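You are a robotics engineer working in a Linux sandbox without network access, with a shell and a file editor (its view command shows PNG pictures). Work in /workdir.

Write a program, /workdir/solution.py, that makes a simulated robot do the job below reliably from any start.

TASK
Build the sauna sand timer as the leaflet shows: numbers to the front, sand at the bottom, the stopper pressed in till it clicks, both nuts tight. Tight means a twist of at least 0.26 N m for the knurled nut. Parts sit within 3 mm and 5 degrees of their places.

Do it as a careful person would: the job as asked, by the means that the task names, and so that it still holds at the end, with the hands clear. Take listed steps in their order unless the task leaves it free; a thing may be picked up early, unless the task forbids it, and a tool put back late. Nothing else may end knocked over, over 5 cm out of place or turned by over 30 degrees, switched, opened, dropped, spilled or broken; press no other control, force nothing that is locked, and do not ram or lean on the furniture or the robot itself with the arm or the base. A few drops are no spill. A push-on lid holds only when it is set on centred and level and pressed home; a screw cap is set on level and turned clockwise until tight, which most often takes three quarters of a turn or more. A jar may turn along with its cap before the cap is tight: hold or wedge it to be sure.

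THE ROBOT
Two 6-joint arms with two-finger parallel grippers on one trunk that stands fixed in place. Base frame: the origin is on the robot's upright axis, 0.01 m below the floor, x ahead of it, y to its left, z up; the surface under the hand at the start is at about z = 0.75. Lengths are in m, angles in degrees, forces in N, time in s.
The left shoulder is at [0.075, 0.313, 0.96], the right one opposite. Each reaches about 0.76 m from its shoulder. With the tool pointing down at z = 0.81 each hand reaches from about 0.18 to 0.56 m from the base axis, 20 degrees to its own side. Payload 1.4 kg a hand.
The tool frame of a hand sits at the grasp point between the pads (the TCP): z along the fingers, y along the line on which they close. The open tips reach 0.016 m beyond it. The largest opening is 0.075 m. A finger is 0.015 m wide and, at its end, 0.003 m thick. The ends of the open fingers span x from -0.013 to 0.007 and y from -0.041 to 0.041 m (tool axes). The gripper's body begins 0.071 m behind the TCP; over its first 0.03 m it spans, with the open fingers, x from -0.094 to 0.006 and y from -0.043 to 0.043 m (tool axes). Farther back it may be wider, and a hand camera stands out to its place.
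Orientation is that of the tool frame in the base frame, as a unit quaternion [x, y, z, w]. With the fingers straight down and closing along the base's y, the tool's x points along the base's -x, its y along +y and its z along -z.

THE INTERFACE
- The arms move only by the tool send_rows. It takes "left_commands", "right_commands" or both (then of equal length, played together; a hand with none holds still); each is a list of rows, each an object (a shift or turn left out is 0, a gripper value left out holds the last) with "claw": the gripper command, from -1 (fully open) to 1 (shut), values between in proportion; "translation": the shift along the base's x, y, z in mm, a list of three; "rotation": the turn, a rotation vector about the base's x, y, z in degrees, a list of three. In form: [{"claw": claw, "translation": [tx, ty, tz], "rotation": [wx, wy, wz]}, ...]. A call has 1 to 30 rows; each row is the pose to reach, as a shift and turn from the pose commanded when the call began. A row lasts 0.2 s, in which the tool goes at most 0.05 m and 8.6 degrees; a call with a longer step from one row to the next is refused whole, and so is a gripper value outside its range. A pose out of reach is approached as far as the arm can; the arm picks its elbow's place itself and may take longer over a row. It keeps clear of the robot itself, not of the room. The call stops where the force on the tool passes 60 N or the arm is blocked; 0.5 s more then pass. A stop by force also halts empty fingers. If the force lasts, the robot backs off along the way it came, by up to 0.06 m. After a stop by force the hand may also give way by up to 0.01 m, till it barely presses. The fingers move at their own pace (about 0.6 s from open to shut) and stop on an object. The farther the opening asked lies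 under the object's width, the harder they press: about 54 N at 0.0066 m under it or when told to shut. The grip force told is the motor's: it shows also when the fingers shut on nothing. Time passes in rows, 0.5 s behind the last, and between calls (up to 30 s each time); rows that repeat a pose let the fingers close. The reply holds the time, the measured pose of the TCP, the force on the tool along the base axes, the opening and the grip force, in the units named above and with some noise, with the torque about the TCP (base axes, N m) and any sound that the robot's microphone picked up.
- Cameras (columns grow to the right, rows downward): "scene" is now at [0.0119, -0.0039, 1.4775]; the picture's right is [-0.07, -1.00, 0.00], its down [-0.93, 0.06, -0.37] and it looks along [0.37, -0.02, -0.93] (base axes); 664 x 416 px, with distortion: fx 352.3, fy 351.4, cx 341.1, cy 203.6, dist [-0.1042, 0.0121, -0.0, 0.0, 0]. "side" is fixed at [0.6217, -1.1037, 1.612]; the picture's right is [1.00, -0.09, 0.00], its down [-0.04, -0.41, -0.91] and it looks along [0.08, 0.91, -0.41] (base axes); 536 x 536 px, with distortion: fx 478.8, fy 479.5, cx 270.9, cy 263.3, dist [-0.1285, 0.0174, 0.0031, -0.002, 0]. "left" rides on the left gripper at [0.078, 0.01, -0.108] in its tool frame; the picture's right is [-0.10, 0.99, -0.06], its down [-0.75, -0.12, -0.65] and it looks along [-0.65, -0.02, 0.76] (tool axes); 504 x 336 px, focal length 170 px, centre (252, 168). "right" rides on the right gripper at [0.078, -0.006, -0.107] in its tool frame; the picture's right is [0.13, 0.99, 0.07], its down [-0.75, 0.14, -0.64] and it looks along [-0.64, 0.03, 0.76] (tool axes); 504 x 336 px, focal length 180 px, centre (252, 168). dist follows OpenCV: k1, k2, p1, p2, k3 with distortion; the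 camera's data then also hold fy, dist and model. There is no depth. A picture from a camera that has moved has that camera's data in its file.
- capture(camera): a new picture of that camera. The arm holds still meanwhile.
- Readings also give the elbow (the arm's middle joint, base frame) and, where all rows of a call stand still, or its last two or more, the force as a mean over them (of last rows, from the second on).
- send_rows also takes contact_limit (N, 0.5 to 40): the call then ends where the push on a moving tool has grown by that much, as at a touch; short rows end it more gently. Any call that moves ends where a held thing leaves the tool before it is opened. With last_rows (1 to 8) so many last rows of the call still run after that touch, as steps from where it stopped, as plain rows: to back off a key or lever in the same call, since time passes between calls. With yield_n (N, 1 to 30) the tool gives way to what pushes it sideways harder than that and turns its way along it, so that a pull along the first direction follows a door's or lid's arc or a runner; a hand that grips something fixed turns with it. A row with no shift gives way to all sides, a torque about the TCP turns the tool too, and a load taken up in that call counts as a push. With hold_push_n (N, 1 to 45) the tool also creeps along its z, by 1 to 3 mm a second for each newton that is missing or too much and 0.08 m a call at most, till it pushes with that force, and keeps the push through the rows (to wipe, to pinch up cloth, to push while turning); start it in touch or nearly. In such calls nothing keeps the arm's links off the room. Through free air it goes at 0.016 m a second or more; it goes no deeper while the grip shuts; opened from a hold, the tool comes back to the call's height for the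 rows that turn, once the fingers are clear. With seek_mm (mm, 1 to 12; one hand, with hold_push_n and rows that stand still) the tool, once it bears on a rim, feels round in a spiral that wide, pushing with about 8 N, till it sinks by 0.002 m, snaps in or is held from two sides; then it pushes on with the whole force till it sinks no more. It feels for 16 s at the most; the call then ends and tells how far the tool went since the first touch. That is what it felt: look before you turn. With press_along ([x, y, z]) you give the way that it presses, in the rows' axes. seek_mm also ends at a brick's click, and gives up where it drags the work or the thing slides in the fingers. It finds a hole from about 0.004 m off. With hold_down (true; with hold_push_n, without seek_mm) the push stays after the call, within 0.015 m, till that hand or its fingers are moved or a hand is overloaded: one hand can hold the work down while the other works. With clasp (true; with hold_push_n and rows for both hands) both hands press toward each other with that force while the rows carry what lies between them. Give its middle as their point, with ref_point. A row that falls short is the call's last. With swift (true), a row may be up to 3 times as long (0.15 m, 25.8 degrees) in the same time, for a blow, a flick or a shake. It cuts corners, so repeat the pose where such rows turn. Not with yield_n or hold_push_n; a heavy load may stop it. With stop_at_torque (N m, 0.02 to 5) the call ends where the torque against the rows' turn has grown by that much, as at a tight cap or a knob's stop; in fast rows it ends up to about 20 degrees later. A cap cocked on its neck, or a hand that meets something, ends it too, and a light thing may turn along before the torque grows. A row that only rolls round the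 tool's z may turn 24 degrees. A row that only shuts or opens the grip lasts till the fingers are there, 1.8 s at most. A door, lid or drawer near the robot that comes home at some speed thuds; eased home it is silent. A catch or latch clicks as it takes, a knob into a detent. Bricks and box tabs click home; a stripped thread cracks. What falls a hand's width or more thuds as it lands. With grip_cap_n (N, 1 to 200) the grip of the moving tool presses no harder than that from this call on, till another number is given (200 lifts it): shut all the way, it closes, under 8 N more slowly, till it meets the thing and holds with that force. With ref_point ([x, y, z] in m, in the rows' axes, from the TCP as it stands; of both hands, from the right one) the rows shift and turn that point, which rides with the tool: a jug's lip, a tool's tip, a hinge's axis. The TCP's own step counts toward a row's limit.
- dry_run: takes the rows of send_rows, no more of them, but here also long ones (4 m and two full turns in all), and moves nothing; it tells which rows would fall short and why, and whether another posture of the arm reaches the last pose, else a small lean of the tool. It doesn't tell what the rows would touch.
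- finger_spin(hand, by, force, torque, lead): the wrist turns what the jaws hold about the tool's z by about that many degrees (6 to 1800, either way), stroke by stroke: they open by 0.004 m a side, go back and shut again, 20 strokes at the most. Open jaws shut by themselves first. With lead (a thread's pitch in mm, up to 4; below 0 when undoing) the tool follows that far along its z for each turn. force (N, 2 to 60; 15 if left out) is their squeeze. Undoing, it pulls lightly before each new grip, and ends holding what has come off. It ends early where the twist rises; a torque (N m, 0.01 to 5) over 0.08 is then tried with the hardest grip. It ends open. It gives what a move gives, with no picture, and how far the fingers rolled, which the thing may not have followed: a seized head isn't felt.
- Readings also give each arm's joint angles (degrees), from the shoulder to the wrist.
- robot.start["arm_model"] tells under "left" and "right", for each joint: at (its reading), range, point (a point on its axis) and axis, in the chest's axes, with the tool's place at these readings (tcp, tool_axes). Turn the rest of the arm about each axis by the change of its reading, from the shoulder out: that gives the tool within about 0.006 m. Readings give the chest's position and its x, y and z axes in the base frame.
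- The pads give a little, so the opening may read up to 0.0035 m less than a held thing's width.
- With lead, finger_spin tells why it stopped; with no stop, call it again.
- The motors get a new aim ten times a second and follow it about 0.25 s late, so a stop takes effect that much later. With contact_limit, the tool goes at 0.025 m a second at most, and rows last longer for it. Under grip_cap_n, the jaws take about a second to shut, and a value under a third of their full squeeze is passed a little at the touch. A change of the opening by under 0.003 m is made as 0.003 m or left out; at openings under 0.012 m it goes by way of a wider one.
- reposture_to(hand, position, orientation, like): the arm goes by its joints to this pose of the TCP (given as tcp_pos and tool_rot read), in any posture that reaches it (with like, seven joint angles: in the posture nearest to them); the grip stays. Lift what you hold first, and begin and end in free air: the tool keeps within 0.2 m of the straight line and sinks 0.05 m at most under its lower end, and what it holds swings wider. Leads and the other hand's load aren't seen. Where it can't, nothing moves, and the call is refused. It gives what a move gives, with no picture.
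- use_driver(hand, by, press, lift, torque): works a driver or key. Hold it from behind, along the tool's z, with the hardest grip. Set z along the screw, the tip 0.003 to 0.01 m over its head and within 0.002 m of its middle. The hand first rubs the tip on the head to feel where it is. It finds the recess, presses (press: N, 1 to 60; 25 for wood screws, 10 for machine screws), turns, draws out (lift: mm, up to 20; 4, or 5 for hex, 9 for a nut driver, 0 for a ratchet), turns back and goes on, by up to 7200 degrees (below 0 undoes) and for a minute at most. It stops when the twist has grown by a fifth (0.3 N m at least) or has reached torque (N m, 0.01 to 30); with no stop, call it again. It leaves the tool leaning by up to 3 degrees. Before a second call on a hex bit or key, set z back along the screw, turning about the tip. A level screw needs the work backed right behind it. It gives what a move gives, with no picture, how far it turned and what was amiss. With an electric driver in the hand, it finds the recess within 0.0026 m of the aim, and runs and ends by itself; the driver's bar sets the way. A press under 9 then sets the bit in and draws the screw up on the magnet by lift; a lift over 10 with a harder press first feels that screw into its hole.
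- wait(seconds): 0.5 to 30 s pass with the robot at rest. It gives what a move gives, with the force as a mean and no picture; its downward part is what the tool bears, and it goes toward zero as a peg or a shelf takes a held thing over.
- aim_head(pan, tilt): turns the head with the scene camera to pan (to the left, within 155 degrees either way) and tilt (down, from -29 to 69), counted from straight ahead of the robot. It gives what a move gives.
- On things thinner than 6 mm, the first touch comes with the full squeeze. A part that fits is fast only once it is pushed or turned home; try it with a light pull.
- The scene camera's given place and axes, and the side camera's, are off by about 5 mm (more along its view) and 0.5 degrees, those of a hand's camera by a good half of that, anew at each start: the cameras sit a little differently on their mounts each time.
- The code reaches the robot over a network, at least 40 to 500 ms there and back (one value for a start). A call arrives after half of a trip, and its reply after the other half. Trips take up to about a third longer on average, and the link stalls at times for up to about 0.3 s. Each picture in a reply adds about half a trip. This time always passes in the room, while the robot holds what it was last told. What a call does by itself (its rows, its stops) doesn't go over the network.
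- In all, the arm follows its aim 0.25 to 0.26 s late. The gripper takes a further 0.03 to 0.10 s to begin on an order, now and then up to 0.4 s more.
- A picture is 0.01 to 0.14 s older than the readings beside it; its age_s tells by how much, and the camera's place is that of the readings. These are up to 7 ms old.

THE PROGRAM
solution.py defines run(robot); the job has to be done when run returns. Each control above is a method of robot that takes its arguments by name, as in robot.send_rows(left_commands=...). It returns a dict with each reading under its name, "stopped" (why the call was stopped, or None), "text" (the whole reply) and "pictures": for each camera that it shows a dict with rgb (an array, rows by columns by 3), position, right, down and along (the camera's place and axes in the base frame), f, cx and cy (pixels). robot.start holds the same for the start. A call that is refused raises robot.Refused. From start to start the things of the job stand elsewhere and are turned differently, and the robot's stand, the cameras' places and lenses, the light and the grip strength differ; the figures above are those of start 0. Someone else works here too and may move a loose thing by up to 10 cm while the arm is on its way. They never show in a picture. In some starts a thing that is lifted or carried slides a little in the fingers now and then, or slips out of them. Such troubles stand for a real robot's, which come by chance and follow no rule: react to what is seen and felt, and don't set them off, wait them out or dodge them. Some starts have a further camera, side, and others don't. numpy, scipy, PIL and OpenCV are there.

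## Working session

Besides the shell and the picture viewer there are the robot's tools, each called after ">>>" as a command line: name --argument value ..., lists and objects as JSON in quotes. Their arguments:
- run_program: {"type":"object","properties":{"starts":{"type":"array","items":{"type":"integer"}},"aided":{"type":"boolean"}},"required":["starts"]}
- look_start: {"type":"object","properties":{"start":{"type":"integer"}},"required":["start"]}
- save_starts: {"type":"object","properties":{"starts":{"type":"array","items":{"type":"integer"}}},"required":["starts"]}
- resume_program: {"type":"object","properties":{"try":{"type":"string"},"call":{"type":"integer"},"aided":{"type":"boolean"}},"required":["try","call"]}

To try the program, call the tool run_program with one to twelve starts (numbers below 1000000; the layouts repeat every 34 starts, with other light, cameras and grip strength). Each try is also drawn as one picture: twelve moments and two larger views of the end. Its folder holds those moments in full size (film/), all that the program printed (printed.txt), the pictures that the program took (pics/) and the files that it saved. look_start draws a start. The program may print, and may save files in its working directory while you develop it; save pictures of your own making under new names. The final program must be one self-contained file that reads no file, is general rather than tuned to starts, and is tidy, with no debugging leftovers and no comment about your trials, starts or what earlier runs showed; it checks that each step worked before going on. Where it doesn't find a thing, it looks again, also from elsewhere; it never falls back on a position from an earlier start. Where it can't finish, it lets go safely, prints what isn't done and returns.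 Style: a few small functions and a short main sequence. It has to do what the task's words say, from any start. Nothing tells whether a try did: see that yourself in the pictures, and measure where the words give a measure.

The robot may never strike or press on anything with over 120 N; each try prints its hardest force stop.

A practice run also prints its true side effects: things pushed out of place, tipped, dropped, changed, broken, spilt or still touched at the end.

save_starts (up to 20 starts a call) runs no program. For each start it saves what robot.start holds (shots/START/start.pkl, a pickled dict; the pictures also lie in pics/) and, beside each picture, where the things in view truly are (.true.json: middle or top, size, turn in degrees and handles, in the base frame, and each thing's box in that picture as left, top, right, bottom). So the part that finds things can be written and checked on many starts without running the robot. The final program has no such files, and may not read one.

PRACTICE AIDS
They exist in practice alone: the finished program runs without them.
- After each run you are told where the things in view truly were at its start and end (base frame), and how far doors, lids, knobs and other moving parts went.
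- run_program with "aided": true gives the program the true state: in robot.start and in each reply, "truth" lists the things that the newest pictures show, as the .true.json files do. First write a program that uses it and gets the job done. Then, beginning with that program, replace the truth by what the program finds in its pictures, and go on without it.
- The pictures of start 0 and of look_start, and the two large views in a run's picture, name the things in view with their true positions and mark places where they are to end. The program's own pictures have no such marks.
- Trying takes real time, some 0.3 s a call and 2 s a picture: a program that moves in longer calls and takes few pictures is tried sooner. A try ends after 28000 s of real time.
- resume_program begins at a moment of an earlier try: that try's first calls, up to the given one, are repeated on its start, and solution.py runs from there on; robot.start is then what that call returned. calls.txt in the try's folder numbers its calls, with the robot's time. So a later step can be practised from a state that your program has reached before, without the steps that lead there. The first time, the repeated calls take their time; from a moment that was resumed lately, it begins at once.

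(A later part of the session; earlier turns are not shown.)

```bash
cd /workdir; cat src/00_head.py src/10_arm.py src/20_shape.py src/30_kit.py
```

```text
"""Builds the sauna sand timer: scale, glass, spindles, crossbar, stopper, washers, nuts.

The arms' readings are some degrees off, so the program keeps a model of the kit and of
these errors, and fits it to the edges in every picture. Each part is looked at before it
is taken, in the hand above its place, and again after it is let go.
"""
import contextlib
import copy
import itertools
import re
from collections import namedtuple
from functools import cached_property
from operator import itemgetter

import cv2
import numpy as np
from scipy.spatial import ConvexHull, KDTree
from scipy.spatial.transform import Rotation

MM = 1e-3
DEG = np.pi / 180
UP = np.array([0.0, 0.0, 1.0])
HANDS = ("left", "right")
SIDE = {"left": 1, "right": -1}
OTHER = {"left": "right", "right": "left"}
score_of = itemgetter(0)


class Trouble(Exception):
    """A step did not work out."""


# ---------------------------------------------------------------- poses

def unit(v):
    return v / np.maximum(np.linalg.norm(v, axis=-1, keepdims=True), 1e-12)


def pose(at=(0, 0, 0), axes=None):
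    T = np.eye(4)
    T[:3, 3] = at
    if axes is not None:
        T[:3, :3] = axes
    return T


def turn(axis, angle):
    """The pose that turns about the x (0), y (1) or z (2) axis."""
    T = np.eye(4)
    i, j = (axis + 1) % 3, (axis + 2) % 3
    T[i, i] = T[j, j] = np.cos(angle)
    T[j, i] = np.sin(angle)
    T[i, j] = -T[j, i]
    return T


def inverse(T):
    return pose(-T[:3, :3].T @ T[:3, 3], T[:3, :3].T)


def carry(T, points):
    return np.asarray(points) @ T[:3, :3].T + T[:3, 3]


def lifted(T, height):
    return pose(UP * height) @ T


def from_step(step):
    return pose(step[:3], Rotation.from_rotvec(step[3:]).as_matrix())


def to_step(T):
    return np.append(T[:3, 3], Rotation.from_matrix(T[:3, :3]).as_rotvec())


def turn_between(A, B):
    """The rotation vector, in the outer frame, that takes A's axes to B's."""
    return Rotation.from_matrix(B[:3, :3] @ A[:3, :3].T).as_rotvec()


def between(A, B, share):
    axes = Rotation.from_rotvec(turn_between(A, B) * share).as_matrix() @ A[:3, :3]
    return pose(A[:3, 3] + share * (B[:3, 3] - A[:3, 3]), axes)


def eased(count):
    """Shares of a way that begins and ends slowly."""
    return (1 - np.cos(np.linspace(0, np.pi, count + 1)[1:])) / 2


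def swung(T, point, angle):
    """The pose turned clockwise about the upright through a point."""
    return pose(point) @ turn(2, -angle) @ pose(-point) @ T


def tool_pose(at, yaw, pitch):
    """A tool that points along the yaw and `pitch` below level, its fingers side by side."""
    return pose(at) @ turn(2, yaw) @ turn(1, np.pi / 2 + pitch)


# ---------------------------------------------------------------- the arms' geometry

JOINT_LOW = np.array([-148, -88, 2, -88, 2, -118]) * DEG
JOINT_HIGH = np.array([173, 118, 175, 88, 178, 118]) * DEG
SHOULDER_OUT, UPPER_ARM, FOREARM, ELBOW_RISE, WRIST = 0.02, 0.264, 0.245, 0.06, 0.074
WRIST_TO_TCP = np.array([0.044, 0.0, 0.1663])
FULL_OPENING = 0.075


def arm_root(hand):
    return np.array([0.06, 0.3 * SIDE[hand], 0.96])


def arm_frames(hand, q):
    """The tool's pose, and each joint's point and axis."""
    s = SIDE[hand]
    links = ((arm_root(hand), 2, -s, 0), ((SHOULDER_OUT, 0, 0), 1, 1, 0),
             ((0, 0, UPPER_ARM), 1, 1, np.pi / 2), ((FOREARM, 0, ELBOW_RISE), 1, 1, 0),
             ((WRIST, 0, 0), 2, s, np.pi / 2), ((0, 0, 0), 0, -s, 0))
    T, points, axes = np.eye(4), [], []
    for angle, (offset, axis, sign, zero) in zip(q, links):
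        T = T @ pose(offset) @ turn(axis, sign * (angle - zero))
        points.append(T[:3, 3])
        axes.append(sign * T[:3, axis])
    return T @ turn(1, np.pi / 2) @ pose(WRIST_TO_TCP), np.array(points), np.array(axes)


def corner_angle(a, b, opposite):
    return np.arccos(max(-1, min(1, (a * a + b * b - opposite * opposite) / (2 * a * b))))


def joint_angles(hand, T):
    """The joint angles for a tool pose, and how much of the arm's length is left over."""
    s, z = SIDE[hand], T[:3, 2]
    wrist = carry(T, -WRIST_TO_TCP) - arm_root(hand)
    swing = np.arctan2(wrist[1], wrist[0])
    ahead, beside = turn(2, swing)[:3, :2].T
    pitch = np.arctan2(-z[2], z @ ahead)
    lean = np.arcsin(np.clip(z @ beside, -1, 1))
    out = wrist @ ahead - SHOULDER_OUT - WRIST * np.cos(pitch)
    rise = wrist[2] + WRIST * np.sin(pitch)
    a, b, d = UPPER_ARM, np.hypot(FOREARM, ELBOW_RISE), np.hypot(out, rise)
    shoulder = np.arctan2(out, rise) - corner_angle(a, d, b)
    elbow = np.pi - corner_angle(a, b, d) + np.arctan2(ELBOW_RISE, FOREARM)
    y = (turn(2, swing) @ turn(1, pitch) @ turn(2, lean))[:3, :3].T @ T[:3, 1]
    q = [-s * swing, shoulder, elbow, pitch - shoulder - elbow + np.pi / 2,
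         np.pi / 2 + s * lean, -s * np.arctan2(y[2], y[1])]
    return np.array(q), a + b - d


# ---------------------------------------------------------------- shapes

class Shape:
    """A rigid thing as points on its edges and as convex solids. Sizes are given in mm."""

    def __init__(self, spacing=2.0):
        self.spacing = spacing
        self.points, self.runs, self.faces = np.zeros((0, 3)), np.zeros((0, 3)), np.zeros((0, 2, 3))
        self.sharp = np.zeros(0, bool)
        self.solids = []

    def edges(self, starts, ends, faces, sharp=True, spacing=None):
        starts, ends = np.asarray(starts, float), np.asarray(ends, float)
        lengths = np.linalg.norm(ends - starts, axis=1)
        counts = np.maximum(1, np.round(lengths / (spacing or self.spacing))).astype(int)
        edge = np.repeat(np.arange(len(starts)), counts)
        runs = (ends - starts)[edge] / counts[edge, None]
        steps = np.concatenate([np.arange(n) + 0.5 for n in counts])
        self.points = np.vstack([self.points, (starts[edge] + runs * steps[:, None]) * MM])
        self.runs = np.vstack([self.runs, runs * MM])
        self.faces = np.vstack([self.faces, np.broadcast_to(faces, (len(starts), 2, 3))[edge]])
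        self.sharp = np.append(self.sharp, np.full(len(edge), sharp))
        return self

    def solid(self, corners):
        hull = ConvexHull(np.asarray(corners) * MM)
        self.solids.append((hull.points[hull.vertices], np.unique(hull.equations.round(6), axis=0)))
        return self

    def hull(self, corners, sharp=True, spacing=None):
        hull = ConvexHull(corners)
        ends, faces = [], []
        for i, neighbours in enumerate(hull.neighbors):
            for corner, j in enumerate(neighbours):
                pair = hull.equations[[i, j], :3]
                if i < j and pair[0] @ pair[1] < 0.99999:
                    ends.append(hull.points[np.delete(hull.simplices[i], corner)])
                    faces.append(pair)
        ends = np.array(ends)
        return self.edges(ends[:, 0], ends[:, 1], faces, sharp, spacing).solid(corners)

    def box(self, length, width, low, high, at=(0, 0), spacing=None):
        return self.hull(np.vstack([oblong(length, width, z, at) for z in (low, high)]), True, spacing)

    def outline(self, corners, spacing=None):
        """The rim of a hole or patch on a face that looks up."""
        return self.edges(corners, np.roll(corners, -1, 0), [UP, UP], True, spacing)

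    def turned(self, profile, at=(0, 0), sides=32, opaque=True):
        """A body of revolution from (radius, height) pairs, foot first."""
        rings = [circle(r, z, at, sides) for r, z in profile]
        outward = unit(circle(1, 0, sides=sides) + np.roll(circle(1, 0, sides=sides), -1, 0))
        slopes = unit(np.diff([(0, profile[0][1]), *profile, (0, profile[-1][1])], axis=0))
        normals = [outward * dz - UP * dr for dr, dz in slopes]
        for i, ring in enumerate(rings):
            self.edges(ring, np.roll(ring, -1, 0), np.stack(normals[i:i + 2], 1),
                       slopes[i] @ slopes[i + 1] < 0.5)
        for low, high, normal in zip(rings, rings[1:], normals[1:]):
            if high[0, 2] > low[0, 2]:
                self.edges(low, high, np.stack([np.roll(normal, 1, 0), normal], 1), False)
                if opaque:
                    self.solid(np.vstack([low[::2], high[::2]]))
        return self

    def gaps(self, points):
        """How far the points lie outside the solids at least."""
        return np.min([beyond(planes, points) for _, planes in self.solids], 0)

    @cached_property
    def corners(self):
        return np.vstack([corners for corners, _ in self.solids])

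    @cached_property
    def bounds(self):
        """The planes of the box round the whole thing."""
        points = np.vstack([self.points, self.corners])
        return np.column_stack([np.vstack([np.eye(3), -np.eye(3)]), np.append(-points.max(0), points.min(0))])

    @cached_property
    def middle(self):
        return (self.points.min(0) + self.points.max(0)) / 2

    @cached_property
    def filling(self):
        """Points inside the solids."""
        step = 2.5 * self.spacing * MM
        lines = [np.linspace(low, high, int((high - low) / step) + 2)[1:-1]
                 for low, high in zip(self.corners.min(0), self.corners.max(0))]
        grid = np.stack(np.meshgrid(*lines), -1).reshape(-1, 3)
        return grid[self.gaps(grid) < -1.5 * MM]

    @cached_property
    def cloud(self):
        """Points that stand for the whole thing where room is checked."""
        points = np.vstack([self.corners, self.points, self.filling])
        return points[np.unique((points / (2 * self.spacing * MM)).round(), axis=0, return_index=True)[1]]


def beyond(planes, points):
    return (planes[:, :3] @ points.T + planes[:, 3:]).max(0)


def circle(radius, z, at=(0, 0), sides=32):
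    a = np.arange(sides) * 2 * np.pi / sides
    return np.column_stack([at[0] + radius * np.cos(a), at[1] + radius * np.sin(a), np.full(sides, z)])


def oblong(length, width, z, at=(0, 0)):
    return np.array([(at[0] + i * length / 2, at[1] + j * width / 2, z)
                     for i, j in ((-1, -1), (1, -1), (1, 1), (-1, 1))])


# ---------------------------------------------------------------- the kit and the hands
# Sizes in mm for a kit of size 1. Each thing's frame sits in the middle of its foot;
# on the board and the base, x runs to the robot's right and y away from it.

RODS = ((-56, -3), (56, -3))
SEAT, SLOT = (0, -3), (0, 20.2)
BASE_TOP, ROD_TOP, PEG_TOP = 20, 146.4, 30
JIG, GLASS_HOLDER, SCALE_HOLDER = (0, 33.5), (-190, 90.5), (-300, 90.5)
SPINDLE_PEGS, WASHER_PEGS, RAILS = ((-290, -50), (-190, -50)), ((240, 0), (310, 0)), ((210, 97), (280, 97))


def mirrored(half):
    """A whole profile from its lower half."""
    return half + [(r, 2 * half[-1][1] - z) for r, z in half[-2::-1]]


def board_shape():
    board = Shape(3).outline(oblong(711.4, 311.4, 0))
    for side in (1, -1):
        board.box(12, 46, 0, 8.7, (side * 81.7, JIG[1]))
        for row in (1, -1):
            board.box(40, 12, 0, 8.7, (side * 55, JIG[1] + row * 37.7))
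    for spindle_peg, washer_peg, rail in zip(SPINDLE_PEGS, WASHER_PEGS, RAILS):
        board.turned([(3.6, 0), (3.6, PEG_TOP)], spindle_peg, 16).turned([(7, 0), (7, 8)], washer_peg, 16)
        board.box(10, 60, 0, 8, rail)
    return board.box(50, 50, 0, 15.9, GLASS_HOLDER).box(70, 30, 0, 15.8, SCALE_HOLDER)


def base_shape():
    base = Shape(1.5).box(150, 62, 0, BASE_TOP)
    for rod in RODS:
        base.turned([(3.95, BASE_TOP), (3.95, ROD_TOP - 2.6), (3.1, ROD_TOP)], rod, 24)
    return base.outline(circle(13.55, BASE_TOP, SEAT)).outline(oblong(50.9, 6, BASE_TOP, SLOT))


def ticks_shape():
    """The middle lines of the ticks that are printed on the scale's front."""
    starts = [(x, -2.5, z) for x in (-22, 14) for z in (24.3, 39.3, 54.3)]
    return Shape(1).edges(starts, np.add(starts, (8, 0, 0)), [(0, -1, 0)] * 2)


def crossbar_shape():
    crossbar = Shape(1.5).box(150, 44, 0, 14).outline(circle(13.9, 14)).outline(circle(19.2, 14))
    crossbar.solids.clear()
    for side in (1, -1):
        crossbar.outline(circle(4.6, 14, (side * 56, 0)))
        for length, width, at in ((62, 44, (side * 44, 0)), (28, 8, (0, side * 18))):
            crossbar.solid(np.vstack([oblong(length, width, z, at) for z in (0, 14)]))
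    return crossbar


def finger_shape(side):
    finger, mirror = Shape(), np.array([1, side, 1])
    for line in ([(7.3, 0, 14), (7.3, 1.7, 12.6), (7.1, 6.3, -12.2), (7.9, 12.5, -29.2), (7.8, 20.6, -48.2)],
                 [(10.3, 20, -54.2), (12.6, 18.8, -60.2)],
                 [(-4.6, 0, 15.8), (-18.6, 0, -0.2), (-31.6, 0, -21.2), (-39.9, 0, -34.2)]):
        finger.edges(line[:-1] * mirror, line[1:] * mirror, [(1, 0, 0), (1, 0, 0)])
    # The tip, the shank and the heel, each by its corners' x, thickness and z.
    for piece in ([(7.3, 2.7, 15.6), (-4.6, 2.7, 15.8), (-18.6, 0, 0), (7.3, 6.5, -13), (-27, 6.5, -13)],
                  [(7.3, 6, -11), (-25, 6, -11), (8, 21, -50), (11, 20, -71), (-75, 24, -71)],
                  [(-45, 14, -38), (-98, 22, -62), (-98, 22, -74), (-45, 24, -74)]):
        finger.solid(np.vstack([piece * mirror, piece * np.array([1, 0, 1])]))
    return finger


def palm_shape():
    palm = Shape(4).box(102, 96, -101, -71, (-44, 0))
    return palm.hull(np.vstack([circle(34, z, (-44, 0), 8) for z in (-100, -200)]))


def camera_shape():
    return Shape(3).box(32, 46, -135, -100, (88, 0)).box(100, 30, -145, -115, (40, 0))


def leaflet_shape():
    """The room in which the leaflet may stand behind the board."""
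    return Shape(8).hull([(x, y, z) for x in (-300, 300) for y, z in ((195, 0), (265, 255), (300, 255), (300, 0))])


SPINDLE = Shape(1.5).turned(mirrored([(10.5, 0), (10.5, 11.8), (8.15, 16.2), (10.44, 21), (8.66, 27.3),
                                      (10.41, 40), (10.5, 50)])).outline(circle(4.4, 100))
WASHER = Shape(1.2).turned([(12, 0), (12, 4.3)]).outline(circle(4.4, 4.3))
NUT = Shape(1.2).turned([(13, 0), (13, 13), (11.4, 15.4), (5.5, 18)])
KIT = {
    "mat": Shape(3).outline(oblong(711.4, 311.4, 0)),
    "board": board_shape(),
    "base": base_shape(),
    "scale": Shape(1.5).box(50, 5, 0, 106),
    "ticks": ticks_shape(),
    "glass": Shape(1.5).turned([(12.3, 1.5), (12.3, 36.3)])
                       .turned(mirrored([(13, 0), (13, 40.2), (6.7, 52), (2.9, 58)]), opaque=False),
    "spindle 1": SPINDLE, "spindle 2": SPINDLE,
    "crossbar": crossbar_shape(),
    "stopper": Shape(1.5).turned([(12.6, 0), (13.3, 7), (17, 7), (17, 19.8), (13.8, 23)]),
    "washer 1": WASHER, "washer 2": WASHER,
    "nut 1": NUT, "nut 2": NUT,
}
BELONGS_TO = {"mat": "board", "ticks": "scale"}
PINCH, FINGERTIP = pose((0, 0, 0.008)), pose((0.007, 0, 0.014))
FINGER = {side: finger_shape(side) for side in (1, -1)}
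FINGERS = {f"{hand} finger {side}": (hand, side) for hand in HANDS for side in (1, -1)}
FINGER_CLOUD = np.vstack([finger.cloud for finger in FINGER.values()])
PALM, CAMERA, LEAFLET = palm_shape(), camera_shape(), leaflet_shape()
CHEST = Shape(8).box(40, 800, 860, 960, (140, 0))
SHAPES = {**KIT, **{name: FINGER[side] for name, (_, side) in FINGERS.items()}, "left": PALM, "right": PALM}
```

```bash
cd /workdir; cat src/40_picture.py src/50_model.py
```

```text
# ---------------------------------------------------------------- pictures

def sample(image, uv):
    """The image's values at any array of pixel positions."""
    flat = uv.reshape(-1, 2).astype(np.float32)
    grid = np.resize(flat, (len(flat) // 1024 + 1, 1024, 2))
    values = cv2.remap(image, grid, None, cv2.INTER_LINEAR, borderMode=cv2.BORDER_REPLICATE)
    return values.reshape(-1, *image.shape[2:])[:len(flat)].reshape(uv.shape[:-1] + image.shape[2:])


class Picture:
    """One picture with its lens, and its edges."""

    def __init__(self, camera, shot):
        self.camera = camera
        self.rgb = shot["rgb"].astype(np.float32)
        self.size = np.array(self.rgb.shape[1::-1])
        axes = Rotation.from_matrix(np.column_stack([shot["right"], shot["down"], shot["along"]]))
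        self.told_pose = pose(shot["position"], axes.as_matrix())
        self.over_board = None
        self.focal = np.array([shot["f"], shot.get("fy", shot["f"])])
        self.centre = np.array([shot["cx"], shot["cy"]]) - 0.5
        self.distortion = shot.get("dist")
        self.smooth = cv2.GaussianBlur(self.rgb, (0, 0), 0.6)
        self.grains = {0: self.edge_directions()}
        red, green, blue = np.log(self.smooth + 8).transpose(2, 0, 1)
        self.tint = np.dstack([red - green, blue - green, green])

    def edge_directions(self):
        """Per pixel, the doubled angle of the edge as a vector that is 1 long at a clear edge."""
        light = cv2.GaussianBlur(self.rgb.mean(2), (0, 0), 2)[..., None] + 40
        gx, gy = (cv2.Scharr(self.smooth, -1, *d) / 32 / light for d in ((1, 0), (0, 1)))
        xx, yy, xy = (gx * gx).sum(2), (gy * gy).sum(2), (gx * gy).sum(2)
        grain = np.dstack([xx - yy, 2 * xy]) / (xx + yy + 0.05 ** 2)[..., None]
        grain[[0, -1]] = grain[:, [0, -1]] = 0
        return grain

    def project(self, points):
        """Pixels of points that are given in the camera's frame."""
        flat = points[..., :2] / np.maximum(points[..., 2:], 1e-3)
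        if self.distortion is not None:
            k1, k2, p1, p2, k3 = self.distortion
            x, y = flat[..., :1], flat[..., 1:]
            r = x * x + y * y
            flat = (flat * (1 + k1 * r + k2 * r ** 2 + k3 * r ** 3 + 2 * p1 * y + 2 * p2 * x)
                    + r * [p2, p1])
        return flat * self.focal + self.centre

    def shows(self, uv, margin=3):
        return ((uv > margin) & (uv < self.size - 1 - margin)).all(-1)

    def match(self, uv, normals, blur=0):
        """How well the picture's edges at these pixels run across the normals, from -1 to 1."""
        if blur not in self.grains:
            self.grains[blur] = cv2.GaussianBlur(self.grains[0], (0, 0), blur)
        found = sample(self.grains[blur], uv)
        x, y = normals[..., 0], normals[..., 1]
        return found[..., 0] * (x * x - y * y) + found[..., 1] * 2 * x * y

    def mat_edge(self, uv, normals, blur):
        """How much cooler the colour is on the mat's side of these pixels than on the table's."""
        warmth = cv2.GaussianBlur(self.tint[..., 0].clip(-0.15, 0.25), (0, 0), blur)
        return 3 * (sample(warmth, uv - normals * blur) - sample(warmth, uv + normals * blur))

    def edges_across(self, uv, normals, reach, count=4):
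        """The clearest edges along each normal: their offsets in pixels, and their strengths."""
        steps = np.arange(-reach - 1, reach + 1.1, 0.5)
        lines = uv[:, None] + steps[:, None] * normals[:, None]
        along = (normals[:, ::-1] * [1, -1])[:, None]
        colours = sum(sample(self.smooth, lines + shift * along) for shift in (-0.8, 0, 0.8)) / 3
        slope = np.linalg.norm(colours[:, 2:] - colours[:, :-2], axis=2)
        before, peak, after = slope[:, :-2], slope[:, 1:-1], slope[:, 2:]
        offsets = steps[2:-2] + 0.25 * (after - before) / np.maximum(2 * peak - before - after, 1e-6)
        contrast = peak / (colours[:, 2:-2].mean(2) + 40)
        strengths = (np.clip(self.match(lines[:, 2:-2], normals[:, None]), 0, 1) ** 2
                     * contrast / (contrast + 0.1) * ((peak > before) & (peak >= after)))
        best = np.argsort(-strengths, axis=1)[:, :count]
        return (np.clip(np.take_along_axis(offsets, best, 1), -2 * reach, 2 * reach),
                np.take_along_axis(strengths, best, 1))

    def line_across(self, uv, normals):
        """The darkest thin line along each normal: its offset in pixels, and its strength."""
        steps = np.arange(-6, 6.1, 0.1)
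        lines = uv[:, None] + steps[:, None] * normals[:, None]
        shade = cv2.blur(sample(self.tint[..., 2], lines), (9, 1))
        darkness = np.minimum(shade[:, :-30], shade[:, 30:]) - shade[:, 15:-15]
        return steps[15 + darkness.argmax(1), None], (darkness.max(1, keepdims=True) / 0.15).clip(0, 1)


# ---------------------------------------------------------------- the model of the scene

JOINT_ZERO_DOUBT = np.array([0.4, 0.3, 0.4, 1.6, 1.6, 2.5]) * DEG
JOINT_PLAY = np.array([0.15, 0.1, 0.12, 0.18, 0.18, 0.18]) * DEG
BACKLASH = np.array([0.15, 0, 0, 0, 0.05, 0.05]) * DEG
# A hand also strays from its readings by some millimetres, which change slowly with the arm's posture.
STRAY = np.full(3, 1.5 * MM)
PLAY_MEMORY, STRAY_MEMORY = 1.5 * DEG, 50 * DEG
EDGE_NOISE = 0.6
# A printed line tells its place far better than an edge, and nothing else shows well how the scale is turned.
TICK_WEIGHT = 20

Outline = namedtuple("Outline", "picture name points uv normals outward")


def doubt(across, up, tilt, yaw):
    """The standard deviations of a pose, from mm and degrees."""
    return np.array([across * MM, across * MM, up * MM, tilt * DEG, tilt * DEG, yaw * DEG])


def adjoint(T):
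    """Takes a small shift and turn in a frame's own axes to the same motion in the outer frame."""
    A = np.zeros((6, 6))
    A[:3, :3] = A[3:, 3:] = T[:3, :3]
    A[:3, 3:] = np.cross(T[:3, 3], T[:3, :3].T).T
    return A


def blocked(eye, points, planes):
    """Which of the lines of sight from the eye to the points pass through a convex solid."""
    start = planes[:, :3] @ eye + planes[:, 3] + 0.5 * MM
    change = (points - eye) @ planes[:, :3].T
    crossing = -start / np.where(np.abs(change) < 1e-12, 1e-12, change)
    enter = np.where(change < 0, crossing, 0).max(1)
    leave = np.where(change < 0, 1, crossing).min(1)
    return np.maximum(enter, 0) < np.minimum(leave, 1)


def crowded(outline):
    """Which points lie on inner edges that run too close beside others to be told from them."""
    offsets, normals = outline.uv - outline.uv[:, None], outline.normals
    across, along = (np.einsum("ijk,ik->ij", offsets, way) for way in (normals, normals[:, ::-1] * [1, -1]))
    across = np.where(outline.outward[:, None], across * outline.outward[:, None], np.abs(across))
    return ((np.abs(normals @ normals.T) > 0.85) & (np.abs(along) < 1.5) & (across > 0.3) & (across < 3)).any(1)


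def without(outline, dropped):
    return Outline(*outline[:2], *(part[~dropped] for part in outline[2:]))


class Model:
    """Where all things are, and how far the readings are off, with their joint covariance.

    Every thing has a pose in the frame of its parent: the board, the base, or a hand.
    """

    def __init__(self):
        self.slots, self.values, self.parents = {}, {}, {}
        self.spread = np.zeros((0, 0))
        self.joints, self.backlash, self.opening, self.mat_tint = {}, {}, {}, {}
        self.parts, self.mishaps = dict(PARTS), {hand: [] for hand in HANDS}
        self.put("size", np.array([0.96]), [0.04])
        self.put("scene", np.eye(4), doubt(5, 5, 0.5, 0.5) * [1, 1, 1.5, 1, 1, 1])
        for hand in HANDS:
            self.put(hand + " root", pose(arm_root(hand)) @ turn(1, -0.9 * DEG), doubt(6, 3, 0.5, 0.2))
            self.put(hand + " zeros", np.zeros(6), JOINT_ZERO_DOUBT)
            self.put(hand, np.eye(4), doubt(1, 1, 0.3, 0.3), hand + " wrist")
            self.put(hand + " play", np.zeros(6), JOINT_PLAY)
            self.put(hand + " stray", np.zeros(3), STRAY)

    @property
    def size(self):
        return self.values["size"][0]

    def put(self, name, value, doubts, parent=None):
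        """Sets an estimate afresh."""
        if name not in self.slots:
            self.slots[name] = slice(len(self.spread), len(self.spread) + len(doubts))
            self.spread = np.pad(self.spread, (0, len(doubts)))
        slot = self.slots[name]
        self.spread[slot] = self.spread[:, slot] = 0
        self.values[name], self.parents[name] = value, parent
        self.loosen(name, doubts)

    def loosen(self, name, doubts):
        slot = self.slots[name]
        self.spread[slot, slot] += np.diag(np.square(doubts))

    def unsettle(self, name, doubts):
        """Allows for a part having shifted along its parent's axes; if it is held, about the fingers' ends."""
        T = self.values[name]
        change = adjoint(inverse(T) @ (PINCH if self.parents[name] in HANDS else pose(T[:3, 3]))) * doubts
        self.spread[self.slots[name], self.slots[name]] += change @ change.T

    def turn_round(self, name, axis):
        """Swaps a thing's two ends or faces, by half a turn about an axis through its middle."""
        middle = KIT[name].middle * self.size
        half, change = pose(middle) @ turn(axis, np.pi) @ pose(-middle), np.eye(len(self.spread))
        change[self.slots[name], self.slots[name]] = adjoint(half)
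        self.values[name], self.spread = self.values[name] @ half, change @ self.spread @ change.T

    def fade(self, name, kept, doubts):
        """Keeps only some shares of an estimate, and lets its doubts grow back."""
        slot = self.slots[name]
        self.values[name] = self.values[name] * kept
        self.spread[slot] *= np.reshape(kept, (-1, 1))
        self.spread[:, slot] *= kept
        self.loosen(name, doubts * np.sqrt(1 - kept ** 2))

    def read(self, hand, told, opening):
        """Takes in a hand's readings. The farther its joints went, the less is known of their play."""
        joints = joint_angles(hand, told)[0]
        moved = joints - self.joints.get(hand, joints)
        self.backlash[hand] = (self.backlash.get(hand, 0) - moved).clip(-BACKLASH, BACKLASH)
        self.fade(hand + " play", np.exp(-np.abs(moved) / PLAY_MEMORY), JOINT_PLAY)
        self.fade(hand + " stray", np.exp(-moved @ moved / STRAY_MEMORY ** 2), STRAY)
        self.joints[hand], self.opening[hand] = joints, opening

    def joint_errors(self, hand):
        return self.values[hand + " zeros"] + self.values[hand + " play"] + self.backlash[hand]

    def root_error(self, hand):
        return pose(self.values[hand + " stray"]) @ self.values[hand + " root"] @ pose(-arm_root(hand))

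    def joints_for(self, hand, T):
        """The joint readings at which the hand truly has this pose, and the arm's length left over."""
        joints, spare = joint_angles(hand, inverse(self.root_error(hand)) @ T @ inverse(self.values[hand]))
        return joints - self.joint_errors(hand), spare

    def hand_at(self, hand, joints):
        """The hand's true pose at these joint readings."""
        T = arm_frames(hand, joints + self.joint_errors(hand))[0]
        return self.root_error(hand) @ T @ self.values[hand]

    def frame(self, name):
        """A thing's pose in the robot's frame, and how each estimate would move it."""
        motion = np.zeros((6, len(self.spread)))
        if name is None:
            return np.eye(4), motion
        if name.endswith(" wrist"):
            hand = name.split()[0]
            root, motion = self.root_error(hand), self.frame(hand + " root")[1]
            T, points, axes = arm_frames(hand, self.joints[hand] + self.joint_errors(hand))
            screws = adjoint(root) @ np.vstack([np.cross(points, axes).T, axes.T])
            motion[:, self.slots[hand + " zeros"]] = motion[:, self.slots[hand + " play"]] = screws
            motion[:3, self.slots[hand + " stray"]] = np.eye(3)
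            return root @ T, motion
        if name in BELONGS_TO:
            return self.frame(BELONGS_TO[name])
        if name in FINGERS:
            hand, side = FINGERS[name]
            T, motion = self.frame(hand)
            return T @ pose((0, side * self.opening[hand] / 2, 0)), motion
        T, motion = self.frame(self.parents[name])
        T = T @ self.values[name]
        motion[:, self.slots[name]] = adjoint(T)
        return T, motion

    def where(self, name, seen_from=None):
        return inverse(self.frame(seen_from)[0]) @ self.frame(name)[0]

    def hang(self, name, parent):
        """Lets a thing ride with another parent from where it is now."""
        (T, motion), (frame, frame_motion) = self.frame(name), self.frame(parent)
        change = np.eye(len(self.spread))
        change[self.slots[name]] = adjoint(inverse(T)) @ (motion - frame_motion)
        self.spread = change @ self.spread @ change.T
        self.values[name], self.parents[name] = inverse(frame) @ T, parent

    def camera_frame(self, picture):
        if picture.over_board is not None:
            T, motion = self.frame("board")
            return T @ picture.over_board, motion
        if picture.camera in HANDS:
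            return self.frame(picture.camera + " lens")
        T = picture.told_pose @ self.values["scene"]
        motion = np.zeros((6, len(self.spread)))
        motion[:, self.slots["scene"]] = adjoint(T)
        return T, motion

    def scale_of(self, name):
        return self.size if name in KIT else 1.0

    def things(self):
        return [name for name in SHAPES if name in self.values or name in FINGERS]

    def hidden(self, eye, points, ignore=()):
        """Which points cannot be seen from the eye."""
        hidden = np.zeros(len(points), bool)
        for name in set(self.things()) - set(ignore):
            T, scale = inverse(self.where(name)), self.scale_of(name)
            local_eye, local = carry(T, eye) / scale, carry(T, points) / scale
            near = np.flatnonzero(blocked(local_eye, local, SHAPES[name].bounds))
            for _, planes in SHAPES[name].solids if len(near) else ():
                hidden[near] |= blocked(local_eye, local[near], planes)
        return hidden

    def outline(self, picture, name, T, most=400):
        """The edges that a thing shows when it stands at T in the camera's frame."""
        shape, scale = SHAPES[name], self.scale_of(name)
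        points = shape.points * scale
        facing = np.einsum("nij,nj->ni", shape.faces, inverse(T)[:3, 3] - points) > 0
        rim = facing[:, 0] != facing[:, 1]
        index = np.flatnonzero(rim | shape.sharp & facing[:, 0])
        seen = carry(T, points[index])
        uv = picture.project(seen)
        runs = (picture.project(carry(T, points[index] + shape.runs[index] * scale / 100)) - uv) * 100
        lengths = np.linalg.norm(runs, axis=1) * (picture.shows(uv) & (seen[:, 2] > 0.02))
        spacing = max(2.0, lengths.sum() / most)
        chosen = np.diff(np.cumsum(lengths) // spacing, prepend=0) > 0
        index, uv, normals = index[chosen], uv[chosen], unit(runs[chosen])[:, ::-1] * [1, -1]
        past = picture.project(carry(T, points[index] + shape.faces[index].sum(1) * 0.1 * MM)) - uv
        outward = np.sign((past * normals).sum(1)) * rim[index]
        return Outline(picture, name, shape.points[index], uv, normals, outward)

    def outlines(self, pictures, names):
        """The visible edges of these things as they are thought to stand."""
        poses, visible = [self.where(name) for name in names], []
        for picture in pictures:
            camera = self.camera_frame(picture)[0]
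            found = [self.outline(picture, name, inverse(camera) @ T) for name, T in zip(names, poses)]
            points = [carry(T, o.points * self.scale_of(o.name)) for o, T in zip(found, poses)]
            hidden = self.hidden(camera[:3, 3], np.vstack(points))
            hidden = np.split(hidden, np.cumsum([len(p) for p in points])[:-1])
            visible += [without(o, h) for o, h in zip(found, hidden) if (~h).sum() > 5]
        return visible

    def ticks(self, pictures, least=5):
        """The scale's ticks in those pictures that show them, at more than so many points."""
        return [o for o in self.outlines(pictures, ["ticks"])
                if len(o.uv) > least and np.percentile(o.picture.line_across(o.uv, o.normals)[1], 30) > 0.4]

    def pixels(self, outline, directions):
        """Where an outline's points show now, and how each estimate moves them along the directions."""
        picture = outline.picture
        (camera, camera_motion), (T, motion) = self.camera_frame(picture), self.frame(outline.name)
        points = carry(T, outline.points * self.scale_of(outline.name))
        seen = carry(inverse(camera), points)
        uv = picture.project(seen)
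        slopes = np.column_stack([((picture.project(seen + axis * 1e-6) - uv) * directions).sum(1) * 1e6
                                  for axis in camera[:3, :3]])
        rows = np.hstack([slopes, np.cross(points, slopes)]) @ (motion - camera_motion)
        if outline.name in KIT:
            rows[:, self.slots["size"]] = (slopes @ T[:3, :3] * outline.points).sum(1, keepdims=True)
        return uv, rows

    def shift(self, values, step):
        """Sets the estimates to these values, changed by the step."""
        self.values = {name: value + step[self.slots[name]] if value.ndim == 1
                       else value @ from_step(step[self.slots[name]]) for name, value in values.items()}

    def evidence(self, outline, edges, blur):
        """The normal equations that pull an outline onto the picture's edges near it."""
        offsets, strengths = edges
        uv, rows = self.pixels(outline, outline.normals)
        misses = offsets - ((uv - outline.uv) * outline.normals).sum(1, keepdims=True)
        pulls = strengths * np.exp(-0.5 * (misses / blur) ** 2)
        miss = (pulls * misses).sum(1) / (pulls.sum(1) + 1e-9)
        weights = pulls.sum(1) / (pulls.sum(1) + 0.15) / max(blur / 2, EDGE_NOISE) ** 2
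        # Blur and light shift and swell a whole outline a little, which says nothing of its place.
        loose = np.column_stack([outline.normals * 0.15, outline.outward * 0.3])
        both = np.column_stack([rows, miss])
        cross = (loose.T * weights) @ both
        sums = (both.T * weights) @ both - cross.T @ np.linalg.solve(
            np.eye(3) + (loose.T * weights) @ loose, cross)
        sums *= TICK_WEIGHT if outline.name == "ticks" else 1
        return sums[:-1, :-1], sums[:-1, -1]

    def fit(self, pictures, names, blurs=(2.0, 1.4, 1.0, 0.8, 0.7), step=None):
        """Brings the estimates in line with the edges that these things show in the pictures."""
        before, count = dict(self.values), len(self.spread)
        step = np.zeros(count) if step is None else step
        self.shift(before, step)
        outlines = [without(o, crowded(o)) for o in self.outlines(pictures, names)]
        if not outlines:
            return
        edges = [o.picture.edges_across(o.uv, o.normals, 2.5 * blurs[0] + 1) for o in outlines]
        for o in self.ticks(pictures, least=17) if "scale" in names else ():
            outlines.append(o._replace(outward=(o.points[:, 2] - o.points[:, 2].mean()) / (3 * MM)))
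            edges.append(o.picture.line_across(o.uv, o.normals))
        for blur in np.repeat(blurs, 2):
            parts = [self.evidence(o, e, blur) for o, e in zip(outlines, edges)]
            stiffness, pull = sum(p[0] for p in parts), sum(p[1] for p in parts)
            spread = np.linalg.solve(np.eye(count) + self.spread @ stiffness, self.spread)
            step = spread @ (pull + stiffness @ step)
            self.shift(before, step)
        self.spread = (spread + spread.T) / 2

    def search(self, pictures, names, judge=Picture.match, blurs=(2.5, 1.5, 1.0, 0.7)):
        """Tries many likely changes of the estimates, and gives the one that suits the pictures best."""
        outlines = self.outlines(pictures, names)
        if not outlines:
            return np.zeros(len(self.spread))
        every = sum(len(o.uv) for o in outlines) // 250 + 1
        uv, normals, slopes, sources = (np.concatenate(parts)[::every] for parts in zip(*(
            (o.uv, o.normals, np.stack([self.pixels(o, way[None])[1] for way in np.eye(2)], 1),
             np.full(len(o.uv), pictures.index(o.picture))) for o in outlines)))
        sizes, ways = np.linalg.eigh(self.spread)
        root = ways * np.sqrt(sizes.clip(0))
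        shifts, gains, mixes = np.linalg.svd(slopes.reshape(-1, len(root)) @ root, full_matrices=False)
        best, dice = np.zeros((1, 6)), np.random.default_rng(0)
        for scatter, blur, count in zip((1, 0.4, 0.15, 0.06), blurs, (2000, 600, 400, 300)):
            tries = best[dice.integers(len(best), size=count)] + dice.normal(size=(count, 6)) * scatter
            tries = np.vstack([best, tries])
            moved = uv + (tries @ (shifts * gains)[:, :6].T).reshape(len(tries), -1, 2)
            scores = sum(judge(pictures[i], moved[:, sources == i], normals[sources == i], blur).sum(1)
                         for i in set(sources)) / len(uv)
            best = tries[np.argsort(0.002 * (tries ** 2).sum(1) - scores)[:15]]
        return root @ mixes[:6].T @ best[0]

    def copy(self):
        return copy.deepcopy(self)

    def adopt(self, other):
        vars(self).update(vars(other))
```

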